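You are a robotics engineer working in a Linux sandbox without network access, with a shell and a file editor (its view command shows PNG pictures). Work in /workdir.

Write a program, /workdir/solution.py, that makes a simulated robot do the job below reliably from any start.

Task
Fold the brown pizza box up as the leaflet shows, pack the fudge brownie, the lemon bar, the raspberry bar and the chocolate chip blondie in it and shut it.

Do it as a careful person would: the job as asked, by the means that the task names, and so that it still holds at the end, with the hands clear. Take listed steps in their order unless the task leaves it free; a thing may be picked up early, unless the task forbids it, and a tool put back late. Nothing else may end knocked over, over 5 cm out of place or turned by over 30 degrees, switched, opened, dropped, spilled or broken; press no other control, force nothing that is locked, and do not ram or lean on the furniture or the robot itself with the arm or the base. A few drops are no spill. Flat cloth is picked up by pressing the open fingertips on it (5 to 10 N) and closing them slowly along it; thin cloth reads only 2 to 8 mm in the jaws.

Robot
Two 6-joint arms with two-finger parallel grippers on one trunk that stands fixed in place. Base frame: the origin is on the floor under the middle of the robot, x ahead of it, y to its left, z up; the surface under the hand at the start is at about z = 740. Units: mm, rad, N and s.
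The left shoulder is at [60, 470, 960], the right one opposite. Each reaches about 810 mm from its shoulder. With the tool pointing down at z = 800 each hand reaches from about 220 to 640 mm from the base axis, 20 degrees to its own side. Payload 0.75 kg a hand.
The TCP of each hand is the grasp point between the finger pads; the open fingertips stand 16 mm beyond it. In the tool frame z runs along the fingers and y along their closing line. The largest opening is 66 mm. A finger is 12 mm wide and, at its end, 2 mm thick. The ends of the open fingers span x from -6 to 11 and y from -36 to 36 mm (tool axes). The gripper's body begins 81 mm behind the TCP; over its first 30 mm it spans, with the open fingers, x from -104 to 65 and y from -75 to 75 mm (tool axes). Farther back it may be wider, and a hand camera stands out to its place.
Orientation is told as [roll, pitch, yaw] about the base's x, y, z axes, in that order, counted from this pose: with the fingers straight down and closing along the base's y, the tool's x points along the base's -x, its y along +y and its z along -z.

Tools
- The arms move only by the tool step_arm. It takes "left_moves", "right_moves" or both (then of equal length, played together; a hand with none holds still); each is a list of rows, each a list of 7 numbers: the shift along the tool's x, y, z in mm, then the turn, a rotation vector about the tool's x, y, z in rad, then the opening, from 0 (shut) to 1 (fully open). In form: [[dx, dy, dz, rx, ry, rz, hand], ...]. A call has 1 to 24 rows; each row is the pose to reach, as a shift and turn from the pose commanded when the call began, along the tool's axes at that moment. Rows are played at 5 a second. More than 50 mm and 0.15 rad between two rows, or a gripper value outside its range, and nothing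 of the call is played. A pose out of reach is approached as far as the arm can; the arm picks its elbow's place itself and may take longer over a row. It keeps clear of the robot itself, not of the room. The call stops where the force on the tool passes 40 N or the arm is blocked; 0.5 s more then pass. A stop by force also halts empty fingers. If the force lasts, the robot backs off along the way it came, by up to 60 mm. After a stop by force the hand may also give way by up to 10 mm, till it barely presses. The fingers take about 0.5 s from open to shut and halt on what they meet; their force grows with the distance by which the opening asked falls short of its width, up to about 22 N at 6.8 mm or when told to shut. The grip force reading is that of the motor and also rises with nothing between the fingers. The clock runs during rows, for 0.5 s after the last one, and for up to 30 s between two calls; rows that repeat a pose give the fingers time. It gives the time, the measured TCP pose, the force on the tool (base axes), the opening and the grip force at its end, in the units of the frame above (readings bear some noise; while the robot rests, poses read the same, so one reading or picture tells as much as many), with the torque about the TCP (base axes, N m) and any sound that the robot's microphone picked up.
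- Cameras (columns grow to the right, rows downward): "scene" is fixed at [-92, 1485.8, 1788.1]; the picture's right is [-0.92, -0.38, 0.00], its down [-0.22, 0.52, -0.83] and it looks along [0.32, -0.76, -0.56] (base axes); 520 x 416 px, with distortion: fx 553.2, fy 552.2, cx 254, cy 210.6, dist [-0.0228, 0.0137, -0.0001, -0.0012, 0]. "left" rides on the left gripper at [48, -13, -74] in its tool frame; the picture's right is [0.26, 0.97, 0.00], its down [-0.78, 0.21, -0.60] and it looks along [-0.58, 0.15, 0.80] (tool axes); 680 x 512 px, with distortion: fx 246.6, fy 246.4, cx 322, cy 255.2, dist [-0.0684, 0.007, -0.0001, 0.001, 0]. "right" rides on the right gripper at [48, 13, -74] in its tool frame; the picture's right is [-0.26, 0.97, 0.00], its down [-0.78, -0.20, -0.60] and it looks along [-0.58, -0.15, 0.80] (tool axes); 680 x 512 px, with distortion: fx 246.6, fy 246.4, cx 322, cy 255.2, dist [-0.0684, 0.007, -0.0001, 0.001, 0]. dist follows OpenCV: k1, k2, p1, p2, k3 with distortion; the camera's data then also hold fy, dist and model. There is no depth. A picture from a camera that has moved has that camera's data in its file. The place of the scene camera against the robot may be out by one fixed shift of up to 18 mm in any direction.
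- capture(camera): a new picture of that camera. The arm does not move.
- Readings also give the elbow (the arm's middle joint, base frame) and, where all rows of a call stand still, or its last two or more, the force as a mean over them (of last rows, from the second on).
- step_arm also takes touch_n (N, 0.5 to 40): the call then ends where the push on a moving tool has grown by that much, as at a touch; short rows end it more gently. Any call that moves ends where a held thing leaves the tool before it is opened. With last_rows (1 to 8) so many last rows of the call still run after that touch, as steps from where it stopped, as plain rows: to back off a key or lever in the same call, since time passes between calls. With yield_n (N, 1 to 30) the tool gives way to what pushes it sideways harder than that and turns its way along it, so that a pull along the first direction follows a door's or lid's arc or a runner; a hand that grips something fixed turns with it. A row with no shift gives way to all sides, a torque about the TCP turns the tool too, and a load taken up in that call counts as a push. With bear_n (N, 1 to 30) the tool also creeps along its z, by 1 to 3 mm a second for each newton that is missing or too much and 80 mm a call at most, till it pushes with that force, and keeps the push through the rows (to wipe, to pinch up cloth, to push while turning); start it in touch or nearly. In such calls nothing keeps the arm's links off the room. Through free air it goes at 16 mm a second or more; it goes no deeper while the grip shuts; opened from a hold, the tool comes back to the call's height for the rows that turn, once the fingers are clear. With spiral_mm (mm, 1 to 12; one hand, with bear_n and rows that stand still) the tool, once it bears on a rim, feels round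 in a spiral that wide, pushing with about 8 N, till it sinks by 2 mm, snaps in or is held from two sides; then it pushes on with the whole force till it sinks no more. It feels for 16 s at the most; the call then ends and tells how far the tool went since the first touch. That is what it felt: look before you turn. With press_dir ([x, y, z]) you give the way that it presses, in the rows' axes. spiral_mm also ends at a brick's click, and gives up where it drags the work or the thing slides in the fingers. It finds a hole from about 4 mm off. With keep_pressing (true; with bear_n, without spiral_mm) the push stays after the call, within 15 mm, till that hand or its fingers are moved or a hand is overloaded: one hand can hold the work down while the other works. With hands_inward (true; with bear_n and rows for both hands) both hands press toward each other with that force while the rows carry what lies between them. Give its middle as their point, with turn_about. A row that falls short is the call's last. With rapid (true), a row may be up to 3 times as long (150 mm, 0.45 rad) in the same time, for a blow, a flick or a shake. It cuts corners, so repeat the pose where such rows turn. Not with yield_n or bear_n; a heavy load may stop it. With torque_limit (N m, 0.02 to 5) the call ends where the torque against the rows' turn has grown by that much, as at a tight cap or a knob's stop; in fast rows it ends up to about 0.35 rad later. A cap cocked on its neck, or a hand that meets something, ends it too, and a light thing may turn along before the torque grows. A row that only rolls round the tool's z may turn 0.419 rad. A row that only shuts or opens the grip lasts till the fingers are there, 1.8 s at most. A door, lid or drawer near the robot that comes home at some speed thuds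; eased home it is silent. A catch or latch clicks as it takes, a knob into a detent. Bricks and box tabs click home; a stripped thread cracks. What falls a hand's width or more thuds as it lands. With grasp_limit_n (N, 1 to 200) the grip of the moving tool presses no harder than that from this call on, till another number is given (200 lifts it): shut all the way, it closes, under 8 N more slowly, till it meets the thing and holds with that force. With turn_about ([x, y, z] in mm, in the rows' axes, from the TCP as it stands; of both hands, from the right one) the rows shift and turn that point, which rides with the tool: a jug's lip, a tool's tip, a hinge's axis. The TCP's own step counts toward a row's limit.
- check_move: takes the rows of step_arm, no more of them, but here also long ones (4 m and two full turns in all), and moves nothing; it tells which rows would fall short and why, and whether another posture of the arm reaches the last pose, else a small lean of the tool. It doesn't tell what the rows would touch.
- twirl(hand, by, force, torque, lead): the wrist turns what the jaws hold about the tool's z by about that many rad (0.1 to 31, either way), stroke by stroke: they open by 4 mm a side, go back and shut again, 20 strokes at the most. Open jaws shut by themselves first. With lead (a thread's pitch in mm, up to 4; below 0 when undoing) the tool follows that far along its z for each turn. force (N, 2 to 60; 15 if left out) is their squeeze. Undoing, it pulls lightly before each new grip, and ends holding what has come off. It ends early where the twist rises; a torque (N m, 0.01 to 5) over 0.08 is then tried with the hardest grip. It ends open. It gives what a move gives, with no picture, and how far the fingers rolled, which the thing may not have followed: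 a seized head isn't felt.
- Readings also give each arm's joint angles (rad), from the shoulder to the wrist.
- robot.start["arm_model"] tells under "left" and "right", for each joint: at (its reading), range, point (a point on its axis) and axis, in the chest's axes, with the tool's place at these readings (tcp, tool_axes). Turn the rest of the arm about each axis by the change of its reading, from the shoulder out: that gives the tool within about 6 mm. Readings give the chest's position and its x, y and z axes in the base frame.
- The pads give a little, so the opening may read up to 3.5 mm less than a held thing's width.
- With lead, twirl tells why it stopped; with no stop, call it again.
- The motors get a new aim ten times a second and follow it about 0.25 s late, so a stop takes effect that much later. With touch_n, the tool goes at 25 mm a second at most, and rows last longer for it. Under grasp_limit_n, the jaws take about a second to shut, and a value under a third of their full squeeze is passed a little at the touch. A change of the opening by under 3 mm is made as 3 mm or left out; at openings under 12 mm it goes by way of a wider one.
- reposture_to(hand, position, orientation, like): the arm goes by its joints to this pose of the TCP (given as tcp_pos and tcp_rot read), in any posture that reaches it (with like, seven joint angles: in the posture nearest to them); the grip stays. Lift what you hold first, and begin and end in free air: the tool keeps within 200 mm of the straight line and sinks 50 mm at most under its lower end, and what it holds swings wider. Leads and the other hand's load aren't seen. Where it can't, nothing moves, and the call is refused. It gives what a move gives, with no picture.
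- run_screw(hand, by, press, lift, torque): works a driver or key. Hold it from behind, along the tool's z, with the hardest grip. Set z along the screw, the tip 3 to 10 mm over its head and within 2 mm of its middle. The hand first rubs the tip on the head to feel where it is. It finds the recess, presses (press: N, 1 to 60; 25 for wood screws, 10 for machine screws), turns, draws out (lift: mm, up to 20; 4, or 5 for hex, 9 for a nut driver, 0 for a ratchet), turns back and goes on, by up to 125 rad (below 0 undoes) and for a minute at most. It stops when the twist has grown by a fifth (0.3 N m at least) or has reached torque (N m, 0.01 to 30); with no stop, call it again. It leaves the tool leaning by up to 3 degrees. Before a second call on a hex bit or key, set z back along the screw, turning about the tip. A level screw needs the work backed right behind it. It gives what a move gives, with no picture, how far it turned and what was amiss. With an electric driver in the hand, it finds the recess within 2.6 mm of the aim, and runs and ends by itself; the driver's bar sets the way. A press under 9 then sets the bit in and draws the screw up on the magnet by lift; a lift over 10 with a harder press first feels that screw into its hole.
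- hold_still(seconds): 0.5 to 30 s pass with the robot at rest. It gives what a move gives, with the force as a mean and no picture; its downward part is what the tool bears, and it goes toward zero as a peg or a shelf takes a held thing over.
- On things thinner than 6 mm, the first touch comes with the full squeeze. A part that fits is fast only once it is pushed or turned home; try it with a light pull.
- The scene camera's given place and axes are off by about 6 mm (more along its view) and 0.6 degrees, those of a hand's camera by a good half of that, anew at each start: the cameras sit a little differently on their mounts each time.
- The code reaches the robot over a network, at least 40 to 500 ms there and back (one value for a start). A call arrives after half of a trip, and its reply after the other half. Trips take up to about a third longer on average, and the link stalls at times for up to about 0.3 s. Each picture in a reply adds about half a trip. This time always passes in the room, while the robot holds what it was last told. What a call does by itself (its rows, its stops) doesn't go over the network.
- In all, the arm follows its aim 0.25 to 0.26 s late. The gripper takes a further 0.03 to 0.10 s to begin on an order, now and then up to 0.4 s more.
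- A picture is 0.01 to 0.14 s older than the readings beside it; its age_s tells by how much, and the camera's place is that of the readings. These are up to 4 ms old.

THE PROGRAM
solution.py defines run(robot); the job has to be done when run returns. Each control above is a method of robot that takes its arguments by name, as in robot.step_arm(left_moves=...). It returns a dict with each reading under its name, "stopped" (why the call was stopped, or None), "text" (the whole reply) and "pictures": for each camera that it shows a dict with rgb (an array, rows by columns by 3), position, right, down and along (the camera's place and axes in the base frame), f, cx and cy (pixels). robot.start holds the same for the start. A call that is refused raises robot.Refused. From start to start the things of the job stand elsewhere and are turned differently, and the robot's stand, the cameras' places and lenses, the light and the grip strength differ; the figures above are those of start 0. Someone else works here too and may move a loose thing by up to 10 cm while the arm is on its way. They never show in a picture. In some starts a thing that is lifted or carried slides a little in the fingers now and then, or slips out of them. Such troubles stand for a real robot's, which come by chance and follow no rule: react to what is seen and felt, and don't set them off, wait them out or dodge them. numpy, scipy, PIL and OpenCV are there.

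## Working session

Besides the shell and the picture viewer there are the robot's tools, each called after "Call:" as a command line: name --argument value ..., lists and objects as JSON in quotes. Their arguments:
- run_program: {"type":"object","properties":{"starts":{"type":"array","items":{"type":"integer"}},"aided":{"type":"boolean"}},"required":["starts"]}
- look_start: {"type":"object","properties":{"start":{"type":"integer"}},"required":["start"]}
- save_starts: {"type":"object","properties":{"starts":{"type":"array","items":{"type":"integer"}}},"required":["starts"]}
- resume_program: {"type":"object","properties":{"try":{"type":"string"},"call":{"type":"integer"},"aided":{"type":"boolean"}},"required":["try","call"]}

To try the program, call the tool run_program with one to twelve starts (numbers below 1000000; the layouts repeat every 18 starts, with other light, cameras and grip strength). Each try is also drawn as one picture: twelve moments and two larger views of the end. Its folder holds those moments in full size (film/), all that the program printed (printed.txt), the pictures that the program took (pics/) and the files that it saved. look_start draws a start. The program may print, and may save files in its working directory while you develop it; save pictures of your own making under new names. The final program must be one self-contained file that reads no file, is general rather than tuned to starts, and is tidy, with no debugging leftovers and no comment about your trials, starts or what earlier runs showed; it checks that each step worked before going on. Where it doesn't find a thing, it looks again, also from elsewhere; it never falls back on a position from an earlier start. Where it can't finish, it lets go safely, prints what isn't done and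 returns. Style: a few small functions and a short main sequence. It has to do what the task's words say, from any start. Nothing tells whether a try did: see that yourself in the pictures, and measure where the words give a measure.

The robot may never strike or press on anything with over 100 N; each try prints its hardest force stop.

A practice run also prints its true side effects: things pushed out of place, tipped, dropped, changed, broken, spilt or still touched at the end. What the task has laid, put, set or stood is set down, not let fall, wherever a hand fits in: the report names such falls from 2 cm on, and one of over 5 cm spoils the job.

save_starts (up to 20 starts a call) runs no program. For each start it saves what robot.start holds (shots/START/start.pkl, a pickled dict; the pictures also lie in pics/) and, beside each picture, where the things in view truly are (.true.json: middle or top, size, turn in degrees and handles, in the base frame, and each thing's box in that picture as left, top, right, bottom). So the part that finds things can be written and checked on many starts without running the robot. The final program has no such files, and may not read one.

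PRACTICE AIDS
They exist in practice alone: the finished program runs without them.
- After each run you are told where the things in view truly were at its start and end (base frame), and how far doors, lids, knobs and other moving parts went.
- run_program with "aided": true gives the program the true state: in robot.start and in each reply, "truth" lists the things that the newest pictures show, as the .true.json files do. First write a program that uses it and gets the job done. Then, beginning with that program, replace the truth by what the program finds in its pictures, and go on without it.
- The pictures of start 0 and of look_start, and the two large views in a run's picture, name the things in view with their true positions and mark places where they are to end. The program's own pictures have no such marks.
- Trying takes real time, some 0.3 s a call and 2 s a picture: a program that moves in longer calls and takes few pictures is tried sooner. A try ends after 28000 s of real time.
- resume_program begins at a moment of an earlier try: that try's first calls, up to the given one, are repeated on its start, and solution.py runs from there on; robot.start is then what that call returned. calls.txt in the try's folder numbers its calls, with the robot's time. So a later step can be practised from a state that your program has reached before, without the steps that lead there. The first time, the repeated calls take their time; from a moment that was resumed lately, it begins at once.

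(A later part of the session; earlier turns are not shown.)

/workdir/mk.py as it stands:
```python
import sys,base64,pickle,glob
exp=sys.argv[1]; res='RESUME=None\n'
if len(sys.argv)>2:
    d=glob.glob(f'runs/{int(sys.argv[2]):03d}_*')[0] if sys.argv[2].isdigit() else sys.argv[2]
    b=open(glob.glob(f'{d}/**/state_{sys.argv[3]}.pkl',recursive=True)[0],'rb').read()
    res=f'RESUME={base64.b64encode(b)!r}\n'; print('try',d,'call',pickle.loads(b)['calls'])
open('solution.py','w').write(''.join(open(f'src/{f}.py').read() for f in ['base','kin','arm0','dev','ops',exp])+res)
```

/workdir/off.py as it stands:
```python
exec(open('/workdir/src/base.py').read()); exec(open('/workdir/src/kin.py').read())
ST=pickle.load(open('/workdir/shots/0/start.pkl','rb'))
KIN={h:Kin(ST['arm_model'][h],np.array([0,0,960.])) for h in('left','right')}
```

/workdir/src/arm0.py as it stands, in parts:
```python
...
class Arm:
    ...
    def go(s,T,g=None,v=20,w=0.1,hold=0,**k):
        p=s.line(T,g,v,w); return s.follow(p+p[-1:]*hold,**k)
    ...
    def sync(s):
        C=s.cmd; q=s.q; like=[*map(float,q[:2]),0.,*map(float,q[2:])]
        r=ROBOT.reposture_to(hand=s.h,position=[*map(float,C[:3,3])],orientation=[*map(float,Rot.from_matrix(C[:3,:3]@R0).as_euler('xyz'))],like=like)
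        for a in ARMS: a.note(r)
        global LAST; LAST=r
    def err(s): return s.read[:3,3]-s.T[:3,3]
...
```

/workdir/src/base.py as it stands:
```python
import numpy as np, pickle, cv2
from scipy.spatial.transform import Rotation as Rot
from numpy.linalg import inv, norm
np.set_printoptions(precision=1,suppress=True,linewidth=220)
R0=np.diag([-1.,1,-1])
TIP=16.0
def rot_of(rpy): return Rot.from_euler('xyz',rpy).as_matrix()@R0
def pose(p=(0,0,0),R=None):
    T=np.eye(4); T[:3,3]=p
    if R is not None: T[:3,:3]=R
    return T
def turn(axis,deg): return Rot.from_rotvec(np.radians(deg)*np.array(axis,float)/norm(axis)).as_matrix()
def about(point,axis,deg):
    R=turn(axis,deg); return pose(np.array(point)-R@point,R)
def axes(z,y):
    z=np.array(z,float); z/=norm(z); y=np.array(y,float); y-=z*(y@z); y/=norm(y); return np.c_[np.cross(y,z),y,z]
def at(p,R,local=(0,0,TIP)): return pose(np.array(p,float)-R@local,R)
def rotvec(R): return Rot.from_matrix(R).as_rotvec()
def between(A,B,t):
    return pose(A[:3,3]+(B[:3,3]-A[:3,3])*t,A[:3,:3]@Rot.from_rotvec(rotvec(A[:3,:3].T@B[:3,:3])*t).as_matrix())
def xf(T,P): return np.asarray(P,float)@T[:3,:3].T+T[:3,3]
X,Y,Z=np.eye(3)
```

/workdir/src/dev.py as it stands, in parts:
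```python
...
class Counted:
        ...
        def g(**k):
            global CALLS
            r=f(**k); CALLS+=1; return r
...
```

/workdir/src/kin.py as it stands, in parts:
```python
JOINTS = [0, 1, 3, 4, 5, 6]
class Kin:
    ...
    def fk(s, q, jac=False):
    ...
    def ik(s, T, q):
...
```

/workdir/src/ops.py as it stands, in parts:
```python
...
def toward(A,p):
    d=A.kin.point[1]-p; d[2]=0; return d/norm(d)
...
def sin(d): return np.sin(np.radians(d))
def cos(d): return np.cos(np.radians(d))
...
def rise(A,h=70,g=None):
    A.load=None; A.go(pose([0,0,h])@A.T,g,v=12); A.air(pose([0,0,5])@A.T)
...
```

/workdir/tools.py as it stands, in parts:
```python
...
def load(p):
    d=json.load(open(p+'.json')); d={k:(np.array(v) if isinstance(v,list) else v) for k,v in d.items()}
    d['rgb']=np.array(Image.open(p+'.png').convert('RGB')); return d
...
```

```bash
cd /workdir && cat > t7.py <<'E'
import sys
exec(open('src/base.py').read()); exec(open('src/kin.py').read())
np.set_printoptions(precision=1,linewidth=220)
D,MODEL=pickle.load(open(sys.argv[1]+'/data.pkl','rb')); k=Kin(MODEL['left'],np.array([0,0,960.]))
for a,b in list(zip(D,D[1:]))[:36]:
    T,J=k.fk(b['q'],True); tau=J[:3].T@b['F']/1000+J[3:].T@b['M']
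    print(f"{b['tag']:5s}",''.join('+' if x>0.004 else '-' if x<-0.004 else '0' for x in b['q']-a['q']),((b['qc']-b['q'])*1000).round().astype(int),'tau',tau,'F',b['F'].round().astype(int),((np.array(b['joints'])[JOINTS]-b['q'])*1000).round().astype(int))
E
python t7.py runs/041_start1
```

```text
air   +-0-++ [  3   5 -13  -8  10   5] tau [ 0.3  0.6  1.7  0.2  0.8 -0. ] F [-4  2  0] [0 0 0 0 0 0]
air   ++--+- [  3   7 -15  -3  10  -6] tau [0.1 0.  1.3 0.1 0.7 0. ] F [-4  2  1] [ 0  0  0  0  1 -1]
air   -0-++- [ -5 -33  -7   6   7  -5] tau [ 0.3  0.5  0.2  0.1 -0.2  0. ] F [ 0 -1 -2] [-1  1 -1  1  2  0]
air   +-++-- [  5 -33  10   4  -8  -3] tau [-0.   0.1 -1.1  0.1 -0.6 -0. ] F [ 3 -2 -1] [-1  1  0  1  0  2]
air   ++--++ [  3   7 -14  -8   3   6] tau [-0.2  0.4  1.5  0.   0.8  0. ] F [-4  3  0] [ 0 -1  2  0  0  1]
air   +-+--- [ -1 -36  13  -6 -14  -5] tau [-0.2 -0.3 -1.4 -0.1 -0.6  0. ] F [ 3 -2  0] [ 0  0  0  0 -1  0]
air   -+-++- [ -3   7 -16  -2  13   1] tau [ 0.4  0.4  1.6  0.1  0.8 -0. ] F [-4  2  0] [ 0 -1 -2  2  2 -1]
press -+++-+ [ -2 -17  13  -3  -2  -2] tau [ 0.1 -2.2 -2.5  0.1 -0.9 -0. ] F [ 4 -2  3] [ 0  1 -1  0 -1 -2]
c6    ++--++ [ -2  21 -14  -4   0   5] tau [ 0.5 -3.   1.5  0.2  2.1 -0. ] F [-8  3 12] [ 1  0  2  0 -2  0]
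c6    --++-- [ -5 -12   4   8  -3  -9] tau [-0.3 -3.1 -2.1  0.1 -0.2  0. ] F [2 0 7] [-1  2  0  0  1 -1]
c6    +-+--+ [  4  -2   6 -14  -4  15] tau [-0.  -0.8 -1.  -0.  -0.3  0. ] F [ 2 -1  2] [-1 -1  1  0  0  0]
c6    --++-- [ -4 -12  13  -1 -16  -3] tau [ 0.2 -2.9 -1.8 -0.  -0.2  0. ] F [ 0 -1  8] [ 1  1 -2  0  0 -1]
c6    -+-++- [-6 19 -8  0  4 -6] tau [ 0.4 -3.1 -0.5  0.2  0.6  0.1] F [-3  1 10] [-2 -1  0  3  0 -3]
c6    --++-- [ -4 -12  10   7  -4  -9] tau [ 0.4 -2.6 -2.9  0.3 -0.7 -0. ] F [ 4 -3  5] [ 1 -1  1 -1 -1  1]
c6    ++--++ [  0  21 -13  -5   5  -1] tau [ 0.2 -3.1  0.3  0.2  1.1  0. ] F [-5  2 11] [-1  1  0  1  0  0]
c6    -+-+++ [-6 19 -9  1 -4  7] tau [ 0.4 -3.1  0.9  0.1  1.7 -0.1] F [-6  3 12] [ 0  1  0  0 -2  0]
press +-+--+ [  0  -7  18  -4 -10   3] tau [ 0.2 -3.9 -3.4  0.1 -0.8  0. ] F [ 4 -3  8] [ 1 -1  0  0 -1  0]
c12   -+-++- [-4 30 -3 -2  3  4] tau [-0.2 -6.2 -2.   0.2  0.8 -0.1] F [-2  2 18] [-1  1 -2  0  2  1]
c12   +-+--+ [  3  -5  12 -13  -6   7] tau [ 0.3 -4.2 -3.1 -0.  -0.5  0.1] F [ 2 -3 10] [ 1  0  0 -2  0  2]
c12   --++-+ [ 1 -3 15  9 -6  7] tau [-1.  -4.1 -3.7 -0.4 -0.9 -0.1] F [6 0 9] [ 1  0  0  0 -1  1]
c12   +-+--- [ 0  0 10 -9  2 -1] tau [-0.1 -4.1 -3.6 -0.1 -0.9  0.1] F [ 4 -2  9] [ 0  1 -2  2  3  0]
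c12   -+-++- [ -5  32 -13   0   0   5] tau [ 0.2 -5.9 -0.3 -0.   2.  -0. ] F [-6  3 19] [1 0 1 0 1 2]
c12   --++-+ [ -8  -5  11   0 -14   7] tau [ 0.6 -4.8 -2.2  0.2  0.4 -0.1] F [ 0 -1 13] [-1  0  0  0  1 -1]
c12   ++--++ [  0  30  -9 -10  -5   0] tau [ 0.6 -5.5 -0.3  0.3  1.8  0.1] F [-7  2 18] [ 0  1 -2 -2  1  2]
c12   --++-- [-6 -5 11  3 -9 -9] tau [ 0.4 -4.2 -2.8  0.2 -0.2 -0. ] F [ 2 -2 10] [ 0  0  0  1  0 -1]
press +-+--+ [ 0  6 18 -8 -4 17] tau [ 0.2 -5.9 -5.1  0.1 -1.2 -0. ] F [ 6 -4 12] [ 0  2 -1  0 -1  2]
c18   -0++-- [ -6   7  15   9   1 -18] tau [ 0.3 -6.  -5.6  0.1 -1.5  0. ] F [ 6 -5 12] [ 0  1 -1  2  2 -2]
c18   +-+--+ [ 7  7 17 -7 -6 18] tau [-0.4 -5.6 -4.2 -0.5 -0.7 -0.1] F [ 4 -1 13] [ 0  0  1 -1  0  1]
c18   -+-++- [ 0 43 -6  2  5  7] tau [-0.3 -8.  -1.9 -0.1  1.3 -0.1] F [-4  4 24] [ 0  0  0  0 -1  2]
c18   +-+--- [  2   6  17   2  -5 -10] tau [-0.6 -6.  -4.3 -0.3 -0.7  0.1] F [ 4 -1 14] [0 0 0 1 1 0]
c18   ++--++ [ 0 41 -7  3 -7  6] tau [-0.1 -7.9 -0.7 -0.3  2.3 -0.1] F [-7  5 26] [ 1  2  0 -1  0  0]
c18   --++-+ [ -3   4  20   4 -16  11] tau [ 0.1 -5.9 -3.7 -0.2 -0.3 -0.1] F [ 2 -1 15] [-1  0  1  0 -2  1]
c18   -+-++- [  0  41  -1  -3   2 -13] tau [ 0.  -7.8 -2.6  0.1  0.7  0.1] F [-4  2 22] [ 0  0  1 -2  0  0]
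c18   +-+--+ [ 6 10 13 -4 -6 17] tau [-0.8 -6.4 -4.  -0.7 -0.3 -0.1] F [ 4  0 16] [ 0  2  0 -1  1  1]
air   -+-++- [  0   4 -14  -7   4  -1] tau [ 0.4  0.5  1.6  0.3  0.9 -0. ] F [-5 -1  0] [-1  0  1  1 -1 -2]
air   --++-- [ -4 -34   1  -1  -5   4] tau [ 0.2 -0.  -1.4  0.1 -0.8 -0. ] F [ 4  0 -1] [ 1  0 -1  2  0  0]
```

```bash
cd /workdir && cat t5.py | head -30; python - <<'E'
exec(open('off.py').read())
k=KIN['left']; np.set_printoptions(precision=3); print(k.point,k.axis,k.at,k.home,sep='\n')
E
ls runs/027*/ 
```

```text
exec(open('off.py').read())
import glob
log=pickle.load(open(glob.glob(f'runs/027_start0/**/log.pkl',recursive=True)[0],'rb'))
D=[l for l in log if l[0]=='left']; k=KIN['left']
for i in range(1,36):
    d=D[i]; p=D[i-1]; qr=d[5][JOINTS]
    print(i%5,((d[1]-p[1])*1000).round().astype(int) if i%5 else d[1].round(2),'e',((d[1]-qr)*1000).round().astype(int),'dq',((qr-p[5][JOINTS])*1000).round().astype(int),d[3],(d[4]*100).round())
[[  60.   470.   911.9]
 [  60.   470.   960. ]
 [ 138.5  328.2 1219.4]
 [ 234.5  154.7 1244.8]
 [ 282.6   67.9 1257.5]
 [ 281.9   69.1 1152.8]]
[[ 0.     0.    -1.   ]
 [ 0.875  0.484  0.   ]
 [ 0.875  0.484  0.   ]
 [-0.48   0.868 -0.127]
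 [ 0.875  0.484 -0.   ]
 [ 0.007 -0.011  1.   ]]
[1.065 0.362 1.081 0.    1.711 1.063]
[[  -1.       0.001   -0.006  281.3  ]
 [   0.001    1.       0.011   70.1  ]
 [   0.006    0.011   -1.    1057.8  ]
 [   0.       0.       0.       1.   ]]
runs/027_start0/:
calls.txt
film
film.png
log.pkl
pics
printed.txt
solution.py

runs/027_start4/:
calls.txt
film
film.png
log.pkl
pics
printed.txt
solution.py
```

```bash
cd /workdir && cat > t8.py <<'E'
exec(open('off.py').read())
import glob
np.set_printoptions(precision=2,linewidth=200)
def links(k,q):
    Rs = Rot.from_rotvec(k.axis * (q - k.at)[:, None]).as_matrix(); R = np.eye(3); t = np.zeros(3); A = []; P = []
    for a, p, Ri in zip(k.axis, k.point, Rs):
        A.append(R @ a); P.append(R @ p + t); t = t + R @ (p - Ri @ p); R = R @ Ri
    return np.array(A),np.array(P),(pose(t,R)@k.home)
def grav(k,q):
    A,P,T=links(k,q); M=[(P[2],2),(P[4],5),(T[:3,3]-120*T[:3,2],6)]
    return np.array([[(A[j]@np.cross(p-P[j],-Z)/1000*9.81 if j<n else 0) for p,n in M] for j in range(6)])
sets={}
for st in (0,4):
    log=pickle.load(open(f'runs/027_start{st}/log.pkl','rb'))
    for h in('left','right'):
        D=[l for l in log if l[0]==h]; k=KIN[h]; rows=[]
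        for p,d in zip(D,D[1:]):
            qr=d[5][JOINTS]; rows.append((qr-p[5][JOINTS],(d[1]-qr)*1000,grav(k,qr),np.zeros(6),True))
        sets[st,h]=rows
for st in (1,10):
    D,MODEL=pickle.load(open(f'runs/041_start{st}/data.pkl','rb')); k=Kin(MODEL['left'],np.array([0,0,960.])); rows=[]
    for a,b in zip(D,D[1:]):
        T,J=k.fk(b['q'],True); tau=J[:3].T@b['F']/1000+J[3:].T@b['M']
        rows.append((b['q']-a['q'],(b['qc']-b['q'])*1000,grav(k,b['q']),-tau*(b['tag']!='air'),b['tag']=='air'))
    sets[st,'left']=rows
m=np.array([1.0,1.0,1.0])
for key,rows in sets.items():
    dq,e,G,P,air=[np.array(x) for x in zip(*rows)]; g=G@m
    print(key,len(rows))
    for j in range(6):
        ok=(np.abs(dq[:,j])>0.006)&(np.abs(dq).max(1)<0.35); s=np.sign(dq[:,j]); one=np.ones(len(s))
        F=[one,s]+([g[:,j],s*np.abs(g[:,j]-P[:,j])] if j in(1,2) else [])+([P[:,j]] if not air.all() else [])
        Xm=np.array(F).T[ok]; c=np.linalg.lstsq(Xm,e[ok,j],rcond=None)[0]; r=e[ok,j]-Xm@c
        print(f'  j{j+1} n{ok.sum()}',c,'res %.2f'%r.std(),'air res %.2f'%r[air[ok]].std(),'g',g[:,j].min().round(1),g[:,j].max().round(1))
E
python t8.py
```

```text
(0, 'left') 149
  j1 n121 [0.4  2.66] res 2.03 air res 2.03 g 0.0 0.0
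  j2 n121 [10.34 13.19 -2.45  0.68] res 4.47 air res 4.47 g 5.3 14.1
  j3 n120 [-20.53  10.93   3.58  -0.48] res 5.93 air res 5.93 g 4.3 6.0
  j4 n121 [-6.35  2.97] res 3.99 air res 3.99 g -0.3 0.3
  j5 n121 [-4.3   4.66] res 4.85 air res 4.85 g -0.4 0.3
  j6 n121 [4.43 3.44] res 4.70 air res 4.70 g -0.0 0.0
(0, 'right') 149
  j1 n121 [0.97 3.56] res 2.23 air res 2.23 g 0.0 0.0
  j2 n120 [11.5  10.68 -2.66  0.91] res 3.80 air res 3.80 g 4.8 14.2
  j3 n120 [-11.56  24.68   1.47  -3.22] res 5.78 air res 5.78 g 4.0 5.9
  j4 n121 [-6.15  3.28] res 4.13 air res 4.13 g -0.2 0.4
  j5 n121 [0.67 5.51] res 4.65 air res 4.65 g -0.5 0.3
  j6 n120 [4.03 3.31] res 4.14 air res 4.14 g -0.0 0.0
(4, 'left') 149
  j1 n121 [-0.46  2.92] res 1.88 air res 1.88 g 0.0 0.0
  j2 n121 [10.88 11.8  -2.72  0.67] res 3.80 air res 3.80 g 5.3 14.2
  j3 n120 [-18.6    6.     4.09   0.68] res 4.73 air res 4.73 g 4.3 6.0
  j4 n121 [-1.5   3.04] res 7.14 air res 7.14 g -0.3 0.3
  j5 n120 [-7.49  3.47] res 3.83 air res 3.83 g -0.4 0.3
  j6 n121 [0.51 2.9 ] res 7.75 air res 7.75 g -0.0 0.0
(4, 'right') 149
  j1 n121 [0.46 2.43] res 2.09 air res 2.09 g 0.0 0.0
  j2 n121 [15.1  10.42 -2.97  0.88] res 4.13 air res 4.13 g 4.9 14.3
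  j3 n121 [-18.36  15.1    3.52  -1.4 ] res 8.38 air res 8.38 g 4.0 5.9
  j4 n121 [-2.45  2.7 ] res 3.54 air res 3.54 g -0.2 0.4
  j5 n120 [-2.89  3.78] res 4.43 air res 4.43 g -0.5 0.3
  j6 n120 [4.38 3.02] res 3.44 air res 3.44 g -0.0 0.0
(1, 'left') 104
  j1 n59 [-0.95  2.34  4.6 ] res 1.77 air res 1.48 g 0.0 0.0
  j2 n55 [-9.42  8.05 -0.84  0.91  5.88] res 7.44 air res 3.72 g 8.6 13.0
  j3 n57 [ 4.06  6.17 -1.34  0.77  2.46] res 3.61 air res 3.64 g 3.4 5.3
  j4 n60 [-4.09  4.74 13.27] res 6.03 air res 3.38 g -0.1 0.1
  j5 n60 [-1.53  7.81  4.1 ] res 5.28 air res 3.42 g -0.2 0.2
  j6 n59 [ 2.07  4.99 49.99] res 6.12 air res 3.77 g -0.0 0.0
(10, 'left') 104
  j1 n57 [-0.75  2.13  5.37] res 1.55 air res 1.30 g 0.0 0.0
  j2 n58 [-15.29   7.16   0.1    1.2    5.71] res 4.37 air res 2.73 g 9.0 13.3
  j3 n60 [30.84  5.01 -7.49  0.61  1.21] res 3.32 air res 4.22 g 3.5 5.4
  j4 n58 [-3.62  5.06  8.04] res 5.26 air res 3.19 g -0.1 0.1
  j5 n60 [-3.52  7.24  5.01] res 3.61 air res 4.75 g -0.2 0.2
  j6 n60 [ 3.51  5.58 29.31] res 5.89 air res 3.72 g -0.0 0.0
```

```bash
cd /workdir && cat > src/e4.py <<'E'
DATA=[]
def rec(A,tag):
    qc=A.kin.ik(A.cmd,A.q)[0]; DATA.append(dict(tag=tag,qc=qc,q=A.qr.copy(),qd=A.q.copy(),F=A.F.copy(),M=A.M.copy(),lean=A.lean.copy(),stopped=LAST['stopped'],joints=LAST[A.h+'_joint angles']))
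def main():
    R.air(at([330,-300,1000],axes(-Z,Y))); L.sync()
    rng=np.random.default_rng(1)
    for p in [(330,480,740),(560,420,740),(400,200,740)]:
        p=np.array(p,float); d=toward(L,p); R1=axes(-Z,np.cross(-Z,d))
        L.air(at(p+[0,0,90],R1),g=0); L.sync()
        for i in range(14):
            L.go(at(p+[0,0,60]+rng.normal(size=3)*8,turn(rng.normal(size=3),8)@R1),w=0.03,v=5); rec(L,'air')
        L.air(at(p+[0,0,40],R1)); z=40
        while z>-40:
            z-=5; L.go(at(p+[0,0,z],R1),v=5)
            if L.err()[2]>2.5: break
        p=xf(L.read,(0,0,TIP)); L.extra=np.zeros(3)
        for N in (10,18):
            L.load=(-N*Z,(0,0,TIP)); L.go(at(p,R1),hold=1); rec(L,'press')
            for i in range(16):
                ax=rng.normal(size=3); an=rng.uniform(0,6.3); L.load=(-N*Z+0.15*N*np.array([np.cos(an),np.sin(an),0]),(0,0,TIP))
                L.go(at(p,turn(ax,8)@R1),w=0.04); rec(L,f'c{N}')
        rise(L)
    pickle.dump((DATA,MODEL),open('data.pkl','wb'))
E
python mk.py e4
```

```text
(no output)
```

Call:
run_program --starts '[0]' --aided true

```text
start 0: the program ran to its end; ended at 334 s after 194 calls; force stops 8, the hardest at 57 N; side effects: none; picture: runs/042_start0/film.png
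truly, at the start (base frame, mm): brown pizza box middle [458.0, 199.0, 741.0], turned 17.0 degrees; fudge brownie middle [595.0, -283.0, 754.0], turned 74.0 degrees; brown pizza box inside top [457.0, 201.0, 743.0], turned 17.0 degrees; lemon bar middle [619.0, -213.0, 754.0], turned 72.0 degrees; raspberry bar middle [491.0, -247.0, 754.0], turned 70.0 degrees; chocolate chip blondie middle [515.0, -177.0, 754.0], turned 68.0 degrees; brown pizza box left front ear middle [380.0, 48.0, 741.0], turned to -0.0 degrees (shut 90.0, open 0.0); brown pizza box left side middle [345.0, 165.0, 741.0], turned to 0.0 degrees (shut 90.0, open 0.0); brown pizza box front wall middle [493.0, 81.0, 741.0], turned to -0.0 degrees (shut 90.0, open 0.0); brown pizza box left back ear middle [309.0, 282.0, 741.0], turned to 0.0 degrees (shut 90.0, open 0.0); brown pizza box wall top middle [502.0, 52.0, 741.0], turned to -0.0 degrees (shut 90.0, open 0.0); brown pizza box inner wall middle [510.0, 24.0, 741.0], turned to -0.0 degrees (shut 90.0, open 0.0); air vent middle [360.0, -395.0, 751.0], turned -90.0 degrees; bottle collar middle [450.0, -395.0, 752.0], turned -90.0 degrees; small baking sheet middle [555.0, -230.0, 746.0], turned 71.0 degrees; brown pizza box back wall middle [422.0, 317.0, 741.0], turned to -0.0 degrees (shut 90.0, open 0.0)
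truly, at the end (base frame, mm): brown pizza box middle [457.0, 207.0, 742.0], turned 17.0 degrees; fudge brownie middle [595.0, -283.0, 754.0], turned 74.0 degrees; brown pizza box inside top [456.0, 208.0, 743.0], turned 17.0 degrees; lemon bar middle [619.0, -213.0, 754.0], turned 72.0 degrees; raspberry bar middle [491.0, -247.0, 754.0], turned 70.0 degrees; chocolate chip blondie middle [515.0, -177.0, 754.0], turned 68.0 degrees; brown pizza box left side middle [343.0, 173.0, 742.0], turned to 0.0 degrees (shut 90.0, open 0.0); brown pizza box left back ear middle [308.0, 290.0, 742.0], turned to 0.0 degrees (shut 90.0, open 0.0); brown pizza box back wall middle [421.0, 325.0, 742.0], turned to -0.0 degrees (shut 90.0, open 0.0); brown pizza box left front ear middle [379.0, 55.0, 742.0], turned to 0.0 degrees (shut 90.0, open 0.0); brown pizza box front wall middle [492.0, 88.0, 742.0], turned to 0.0 degrees (shut 90.0, open 0.0); brown pizza box wall top middle [501.0, 60.0, 742.0], turned to 0.0 degrees (shut 90.0, open 0.0); brown pizza box right side middle [570.0, 240.0, 742.0], turned to 0.0 degrees (shut 90.0, open 0.0); brown pizza box inner wall middle [509.0, 32.0, 742.0], turned to -0.0 degrees (shut 90.0, open 0.0); brown pizza box right back ear middle [534.0, 358.0, 742.0], turned to 0.0 degrees (shut 90.0, open 0.0); brown pizza box right front ear middle [605.0, 123.0, 742.0], turned to 0.0 degrees (shut 90.0, open 0.0)
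truly, parts that move: brown pizza box left front ear turns from 90 (shut) to 0 (open) degrees: -0 at the start, -0 to -0 on the way, 0 at the end; brown pizza box left side turns from 90 (shut) to 0 (open) degrees: 0 at the start, 0 to 0 on the way, 0 at the end; brown pizza box front wall turns from 90 (shut) to 0 (open) degrees: -0 at the start, -0 to -0 on the way, 0 at the end; brown pizza box left back ear turns from 90 (shut) to 0 (open) degrees: 0 at the start, 0 to 0 on the way, 0 at the end; brown pizza box wall top turns from 90 (shut) to 0 (open) degrees: -0 at the start, -0 to -0 on the way, 0 at the end; brown pizza box inner wall turns from 90 (shut) to 0 (open) degrees: -0 at the start, -0 to -0 on the way, -0 at the end; brown pizza box back wall turns from 90 (shut) to 0 (open) degrees: -0 at the start, -0 to -0 on the way, -0 at the end; brown pizza box lid flap turns from 90 (shut) to 0 (open) degrees: 0 at the start, 0 to 0.1 on the way, 0.1 at the end
  box [458.0, 199.0, 741.0] 17.0 tilt 0 {}
   ! ['stopped in row 2 (left hand): the force on the tool passed its limit at 51 N (the readings are from after the stop); the commanded pose is now the measured one']
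   ! ['stopped in row 3 (left hand): the force on the tool passed its limit at 43 N (the readings are from after the stop); the commanded pose is now the measured one']
   ! ['stopped in row 4 (left hand): the force on the tool passed its limit at 48 N (the readings are from after the stop); the commanded pose is now the measured one']
   ! ['stopped in row 5 (left hand): the force on the tool passed its limit at 50 N (the readings are from after the stop); the commanded pose is now the measured one']
   ! ['stopped in row 6 (left hand): the force on the tool passed its limit at 57 N (the readings are from after the stop); the commanded pose is now the measured one']
   ! ['stopped in row 6 (left hand): the force on the tool passed its limit at 54 N (the readings are from after the stop); the commanded pose is now the measured one']
   ! ['stopped in row 6 (left hand): the force on the tool passed its limit at 50 N (the readings are from after the stop); the commanded pose is now the measured one']
   ! ['stopped in row 6 (left hand): the force on the tool passed its limit at 52 N (the readings are from after the stop); the commanded pose is now the measured one']
```

```bash
cd /workdir && python - <<'E'
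s=open('t8.py').read()
s=s.replace("for st in (0,4):","for st in ():").replace("for st in (1,10):","for st in (0,):").replace("runs/041_","runs/042_")
open('t8.py','w').write(s)
E
python t8.py; python t7.py runs/042_start0 | cut -c1-100
```

```text
(0, 'left') 143
  j1 n113 [-0.18  2.44  5.3 ] res 2.08 air res 1.76 g 0.0 0.0
  j2 n113 [35.35 12.26 -5.1   0.84  5.15] res 9.49 air res 7.97 g 5.4 12.9
  j3 n119 [-0.07  4.98 -1.    0.87  2.15] res 2.83 air res 2.57 g 2.4 5.3
  j4 n120 [ 0.11  4.33 10.89] res 4.25 air res 3.59 g -0.1 0.1
  j5 n120 [-2.62  6.72  3.8 ] res 6.31 air res 3.50 g -0.1 0.1
  j6 n118 [-0.54  5.49 35.57] res 5.76 air res 4.22 g -0.0 0.0
air   +-+--+ [  5 -31   9  -9  -8  13] tau [ 0.2 -0.4 -1.7  0.  -0.8 -0. ] F [ 4 -1  0] [ 0  0 -1  0
air   +++--- [ 3  0  4 -5 -5  3] tau [-0.3 -0.1  0.1 -0.1  0.2 -0. ] F [0 1 1] [-1 -1  1  0  0 -1]
air   -+-++- [ -4   1 -10   3   2  -6] tau [-0.1  0.3  1.4 -0.1  0.6  0. ] F [-4  0  1] [ 1  0  1 -2
air   --++-- [ -2 -30   5   7  -1  -7] tau [ 0.   0.  -1.4  0.1 -0.8 -0. ] F [ 4  0 -2] [-1 -1  1 -1
air   ++--++ [  7  -1 -10  -8   6   9] tau [-0.2 -0.   0.9 -0.   0.5 -0. ] F [-3  1  1] [ 1  0  0 -2
air   --++-- [ -7 -26   4  11  -7 -17] tau [ 0.  -0.1 -1.2 -0.  -0.6 -0. ] F [ 4  0 -1] [-2  1  0  0
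air   -+--+- [ -1   3 -16   1   7  -6] tau [0.1 0.4 1.4 0.1 0.6 0. ] F [-3 -1  0] [-1  0  0  0  0  0
air   -+-++- [ -4   2 -12   1   4  -1] tau [ 0.  -0.   0.9 -0.1  0.4 -0. ] F [-3  0  1] [ 0  0  0 -2
air   +-+--+ [  6 -28   4 -11  -7  18] tau [-0.2 -0.  -0.9 -0.1 -0.4 -0. ] F [ 3  1 -1] [ 1  0  0 -1
air   -+-++- [ -4   0 -12   2   5  -7] tau [0.3 0.4 1.3 0.1 0.5 0. ] F [-3 -2  0] [ 0 -1  0 -1  1 -3
air   ++--++ [  6   4 -14  -7   4   8] tau [-0.   0.3  1.2  0.   0.5 -0. ] F [-3  0  0] [-1  0 -1  2
air   +-+--+ [  3 -27   6  -5 -10   5] tau [-0.3 -0.1 -1.2 -0.2 -0.6  0. ] F [ 4  1 -1] [-1  0  1  1
air   --++-- [ -1 -30   3  11  -2 -10] tau [ 0.1  0.  -1.   0.  -0.5 -0. ] F [ 3  0 -1] [ 0 -1 -1  1
press 0+-+-+ [ -4  31 -16   9  -4 -15] tau [-0.1  0.6  1.8 -0.   0.7 -0. ] F [-4  0  0] [ 1 -1  2  2
c10   ++--++ [  2  29 -14  -6  -3   6] tau [-0.1  0.3  1.3  0.1  0.5  0. ] F [-3  0  1] [1 0 2 1 0 0
c10   -0++-+ [ -3  -4   2  -3 -14  14] tau [ 0.1 -0.2 -1.5 -0.  -0.7 -0. ] F [ 4  0 -2] [-1 -1  1  1
c10   --++-- [ -6  -2   0  11 -11 -15] tau [ 0.  -0.2 -1.6 -0.  -0.7 -0. ] F [ 4  0 -2] [ 0  0  0  1
c10   0+-++- [ -3  28 -14  -6  -3  -3] tau [ 0.1  0.2  1.2  0.   0.5 -0. ] F [-3  0  1] [ 0  0  0  2
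c10   -+-++0 [ -4  26 -14   1  -1   3] tau [ 0.   0.5  1.3 -0.   0.5 -0. ] F [-3  0  0] [ 1  0  0 -3
c10   +-+--+ [  6  -4   2 -15 -12  21] tau [-0.1 -0.3 -1.6 -0.1 -0.7  0. ] F [ 4  0 -2] [ 0  1  0 -2
c10   +-+--+ [  0  -7   7  -9 -17   7] tau [-0.   0.1 -0.9 -0.1 -0.4 -0. ] F [ 3  0 -2] [0 0 1 0 0 0
c10   -+-++- [ -4  30 -15   1  -4   1] tau [ 0.3  0.3  1.1  0.1  0.4 -0. ] F [-3 -1  0] [ 1  0  1 -2
c10   --++-- [ -3  -6   7   1 -19  -9] tau [-0.3 -0.  -1.2 -0.1 -0.6  0. ] F [ 3  1 -2] [ 1 -1  1 -2
c10   +-+--+ [  0  -4   5  -8 -16   8] tau [-0.2 -0.  -1.2 -0.1 -0.5  0. ] F [ 3  1 -2] [ 0 -1 -1 -1
c10   ++--++ [  1  30 -12  -6  -7   8] tau [-0.4  0.2  0.9 -0.   0.4 -0. ] F [-2  1  1] [ 1 -2  0  2
c10   -00+-- [ -6  27  -6  18  -9 -18] tau [ 0.2 -0.1  0.6 -0.   0.3 -0. ] F [-2 -1  1] [ 1 -1  1  1
c10   ++--++ [  1  27 -17  -6   4   1] tau [ 0.1  0.5  1.4 -0.1  0.6 -0. ] F [-3  0  0] [ 1  0 -1 -2
c10   +-++-+ [ -1  -2   7   9 -22  -3] tau [-0.2  0.1 -1.3 -0.1 -0.6 -0.1] F [ 4  1 -2] [ 1  0  0 -1
c10   -+--++ [ -7  29 -16   3  -1  -6] tau [ 0.1  0.3  1.3  0.   0.6 -0. ] F [-3  0  1] [-1  0  1  2
c10   +-+--+ [  0  -4   2 -10 -11   5] tau [ 0.   0.1 -1.1 -0.1 -0.5 -0. ] F [ 3  0 -2] [1 0 0 0 1 0
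press -+-++- [ -7  28 -11   6  -9 -10] tau [-0.3 -0.2  0.6 -0.1  0.4 -0. ] F [-2  1  2] [-1  1 -1  3
c18   +-+--+ [  3   5   8 -22 -17  27] tau [-0.2 -0.5 -1.3 -0.  -0.5  0. ] F [3 1 0] [ 2  1 -1 -3  1
c18   -+-++- [ -6  33 -17   4  -3  -8] tau [ 0.1 -0.5  1.2 -0.   0.7 -0. ] F [-4  0  4] [0 0 1 0 2 1
c18   ++--++ [ 0 30 -9 -1 -8 -2] tau [-0.1 -1.3  0.3  0.   0.4  0.1] F [-2  0  6] [ 0  0  1  0 -1  1
c18   +-+--+ [  1   5   4 -20 -10  19] tau [ 0.1 -0.9 -1.6  0.  -0.6  0. ] F [ 3 -1  1] [0 0 1 1 0 0
c18   -+-++0 [ -7  29 -14   6  -3  -6] tau [ 0.1 -0.   1.6  0.   0.8 -0. ] F [-4  0  3] [-1  0  0  1
```

```bash
cd /workdir && cat > t7.py <<'E'
import sys
exec(open('src/base.py').read()); exec(open('src/kin.py').read())
np.set_printoptions(precision=1,linewidth=220)
D,MODEL=pickle.load(open(sys.argv[1]+'/data.pkl','rb')); k=Kin(MODEL['left'],np.array([0,0,960.]))
for i,(a,b) in list(enumerate(zip(D,D[1:])))[eval('slice('+sys.argv[2]+')')]:
    T,J=k.fk(b['q'],True); tau=J[:3].T@b['F']/1000+J[3:].T@b['M']; C=k.fk(b['qc'])
    print(i,f"{b['tag']:5s}",''.join('+' if x>0.004 else '-' if x<-0.004 else '0' for x in b['q']-a['q']),((b['qc']-b['q'])*1000).round().astype(int),'F',b['F'].round().astype(int),'tip',xf(T,(0,0,16)),'cmd-read',C[:3,3]-T[:3,3],b['q'][1:3].round(1),'STOP' if b['stopped'] else '')
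E
python t7.py runs/042_start0 "10,143,3"; sed -n 1,40p runs/042_start0/calls.txt | cut -c1-150 | tail -22
```

```text
10 air   ++--++ [  6   4 -14  -7   4   8] F [-3  0  0] tip [330.7 486.9 785.4] cmd-read [ 4.5 -0.3  1.1] [0.2 2.3] 
13 press 0+-+-+ [ -4  31 -16   9  -4 -15] F [-4  0  0] tip [339.8 478.1 746.8] cmd-read [ 1.9  0.4 -6.7] [0.3 2.4] 
16 c10   --++-- [ -6  -2   0  11 -11 -15] F [ 4  0 -2] tip [342.2 478.1 746.1] cmd-read [2.8 1.  0.8] [0.3 2.4] 
19 c10   +-+--+ [  6  -4   2 -15 -12  21] F [ 4  0 -2] tip [345.  478.  746.4] cmd-read [ 2.3 -0.8  0.8] [0.3 2.3] 
22 c10   --++-- [ -3  -6   7   1 -19  -9] F [ 3  1 -2] tip [337.2 476.3 744.9] cmd-read [1.8 1.4 0.5] [0.3 2.3] 
25 c10   -00+-- [ -6  27  -6  18  -9 -18] F [-2 -1  1] tip [342.1 477.4 746.5] cmd-read [-0.6  0.7 -6.6] [0.3 2.4] 
28 c10   -+--++ [ -7  29 -16   3  -1  -6] F [-3  0  1] tip [337.5 477.4 745.8] cmd-read [ 1.7  1.7 -6.4] [0.4 2.3] 
31 c18   +-+--+ [  3   5   8 -22 -17  27] F [3 1 0] tip [332.6 478.9 743.5] cmd-read [-1.2  0.4 -2. ] [0.3 2.5] 
34 c18   +-+--+ [  1   5   4 -20 -10  19] F [ 3 -1  1] tip [330.8 478.9 743. ] cmd-read [-0.6  1.  -1.7] [0.3 2.4] 
37 c18   ++--++ [  4  27 -14 -10  -4  12] F [-3  0  1] tip [342.7 477.8 744.1] cmd-read [ 1.7 -0.1 -5.8] [0.3 2.4] 
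40 c18   -+-++- [ -2  25 -11  -1  -5  -1] F [-3  0  1] tip [340.5 475.8 743.1] cmd-read [ 0.8  0.7 -5.9] [0.3 2.3] 
43 c18   -+-++- [ -1  29 -11  -1  -9   4] F [-3 -1  1] tip [339.1 475.9 744.2] cmd-read [ 0.9  0.9 -7.1] [0.3 2.3] 
46 c18   ++--++ [  3  36 -11 -15  -7  18] F [-2  0  4] tip [329.2 479.7 743.2] cmd-read [-0.3 -0.2 -8.1] [0.3 2.4] 
49 air   --++-- [ -4 -53   9   7  -8  -5] F [ 6 -1 -2] tip [560.3 415.3 782.2] cmd-read [ 6.8  0.2 24.7] [0.8 1.3] 
52 air   ++--++ [  3  -7 -10  -6   2   2] F [-5  0  1] tip [559.8 422.3 774.9] cmd-read [ 4.3 -0.9  6.3] [0.7 1.4] 
55 air   +-+--- [ -1 -46   0   5  -4  -9] F [ 4  0 -2] tip [559.2 413.3 792.9] cmd-read [ 7.1 -0.5 23.3] [0.7 1.4] 
58 air   ++--++ [  5  -3 -14  -8   4   8] F [-5  0  0] tip [561.1 407.3 793.5] cmd-read [ 4.4 -2.1  5.7] [0.7 1.4] 
61 press --+0-- [ -2 -21   4  -1  14   2] F [ 9 -1  5] tip [557.3 421.9 740. ] cmd-read [0.1 1.2 9.6] [0.8 1.4] 
64 c10   -+-++- [ 1 21 -7  0  5 -6] F [-4  2 14] tip [555.  421.4 740.3] cmd-read [-2.8 -0.2 -8.6] [0.8 1.4] 
67 c10   --++-- [ -7 -22  17   7  -8  -8] F [ 8 -2  5] tip [554.1 421.7 741.1] cmd-read [-0.5  2.7  6.6] [0.7 1.6] 
70 c10   +-+--+ [  6 -21   6   1  -1   9] F [6 1 6] tip [555.2 422.2 740.4] cmd-read [ 2.  -3.5  9.2] [0.7 1.5] 
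73 c10   +-+--+ [ -3 -22  10  -9  -7   3] F [ 5 -3  6] tip [554.6 421.2 740.9] cmd-read [2.4 2.4 8.6] [0.7 1.5] 
76 c10   -+-++- [  1  23 -20  -1   0  -4] F [-11   0  16] tip [554.  421.  740.3] cmd-read [ 2.8 -0.2 -6.7] [0.8 1.4] 
79 c18   -+-+++ [-8 42  2  0 10  3] F [ 1 -3 18] tip [553.6 421.2 740.3] cmd-read [-11.4   4.6 -20.8] [0.8 1.3] 
82 c18   +-+--+ [ -4   0  18 -12   7   1] F [12 -3 12] tip [553.5 423.1 740.6] cmd-read [-8.1  4.  -4.5] [0.8 1.5] 
85 c18   +-+--- [-2  1 19  0  6 -8] F [13 -3 10] tip [551.7 422.8 740.5] cmd-read [-8.6  2.1 -4.9] [0.7 1.5] 
88 c18   -0-++- [ 2 42 -8  7  9  2] F [-7  2 22] tip [552.5 421.3 740.1] cmd-read [ -7.9  -1.8 -18.7] [0.8 1.4] 
91 c18   -+-++- [ -1  40 -21  -1 -19   1] F [-24   2  28] tip [551.6 422.3 739.5] cmd-read [  2.9   0.1 -15.4] [0.8 1.3] 
94 c18   0-+--+ [ 5  2 18  2  4  4] F [12  1 12] tip [550.3 422.5 740.6] cmd-read [-8.5 -1.7 -5.5] [0.7 1.5] 
97 air   --++-- [ -2 -40   7   2 -13  -4] F [ 4 -3 -2] tip [394.8 204.  804.4] cmd-read [ 4.4 -2.5 15.8] [0.4 1.9] 
100 air   -+-++- [ -4   0 -17   7   9  -6] F [-3  2  1] tip [396.4 193.4 801.9] cmd-read [ 3.9 -2.5  4.3] [0.6 1.6] 
103 air   ++--+- [  2  -5 -15  -1   8   0] F [-4  2  0] tip [393.7 200.1 789.6] cmd-read [ 3.1 -3.5  5.7] [0.6 1.6] 
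106 air   ++--0+ [  3  -4 -12  -4   2   6] F [-3  2  1] tip [394.5 189.9 804.4] cmd-read [ 3.  -3.5  4.5] [0.6 1.6] 
109 press +++--+ [  3 -19   2   0   4   1] F [ 6 -4  4] tip [394.9 203.1 742.8] cmd-read [ 0.8 -2.2  7.6] [0.6 1.8] 
112 c10   -+-+++ [-2 18 -6 -4 10  9] F [ 0  0 11] tip [394.8 200.7 742.8] cmd-read [-1.8  2.8 -6.4] [0.7 1.7] 
115 c10   +-+--+ [  0 -24   7  -2 -10  -4] F [ 1 -2  6] tip [396.4 201.3 742.7] cmd-read [ 2.8 -2.5  9. ] [0.6 1.8] 
118 c10   ++--++ [ -2  19 -19  -4   6  -5] F [-8  4 16] tip [394.5 202.7 742.5] cmd-read [ 2.9 -0.6 -4.3] [0.6 1.7] 
121 c10   +-+--- [ -5 -22   7  -1  -9 -16] F [ 0 -3  8] tip [394.5 201.2 743. ] cmd-read [ 3.6 -0.2  7.8] [0.6 1.8] 
124 c10   ++--+- [  2  15 -16  -4   3  -6] F [-7  6 16] tip [395.7 201.1 742.4] cmd-read [ 2.  -2.2 -3.3] [0.6 1.7] 
127 c18   ++--++ [11 32 -3  2  1 13] F [-2  5 20] tip [395.1 201.2 742.4] cmd-read [ -7.3  -0.2 -13. ] [0.7 1.6] 
130 c18   +-+--+ [ 8 -3 10  0 -3 12] F [ 4  1 13] tip [393.  202.5 743.3] cmd-read [-4.6 -0.6 -0.8] [0.6 1.8] 
133 c18   0-+--+ [ 8 -2  9  6 -5 10] F [ 3  2 14] tip [391.7 204.3 743. ] cmd-read [-4.5 -1.5 -1.2] [0.6 1.8] 
136 c18   +-+--- [  2  -5   6  -7 -11   0] F [ 0  0 13] tip [392.6 202.1 743.3] cmd-read [ 0.2 -0.7  1. ] [0.6 1.9] 
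139 c18   -+-++- [ -1  35  -3   4   7 -10] F [-1  2 20] tip [392.4 201.2 742.6] cmd-read [ -6.2   4.4 -14.3] [0.7 1.6] 
142 c18   +-+--+ [ 9 -5 17  2 -2  3] F [ 8 -3 12] tip [393.6 201.6 742.6] cmd-read [-6.9  0.9 -1.5] [0.6 1.8] 
19 37.3 s step_arm
20 38.3 s step_arm
21 39.3 s step_arm
22 40.2 s step_arm
23 41.2 s step_arm
24 42.1 s step_arm
25 43.1 s step_arm
26 44.0 s step_arm
27 45.0 s step_arm
28 46.5 s step_arm
29 48.4 s step_arm
30 50.6 s step_arm
31 52.9 s step_arm
32 55.2 s step_arm
33 57.4 s step_arm
34 59.6 s step_arm
35 61.9 s step_arm
36 63.1 s step_arm
37 64.7 s step_arm
38 66.4 s step_arm
39 67.8 s step_arm
40 69.9 s step_arm
```

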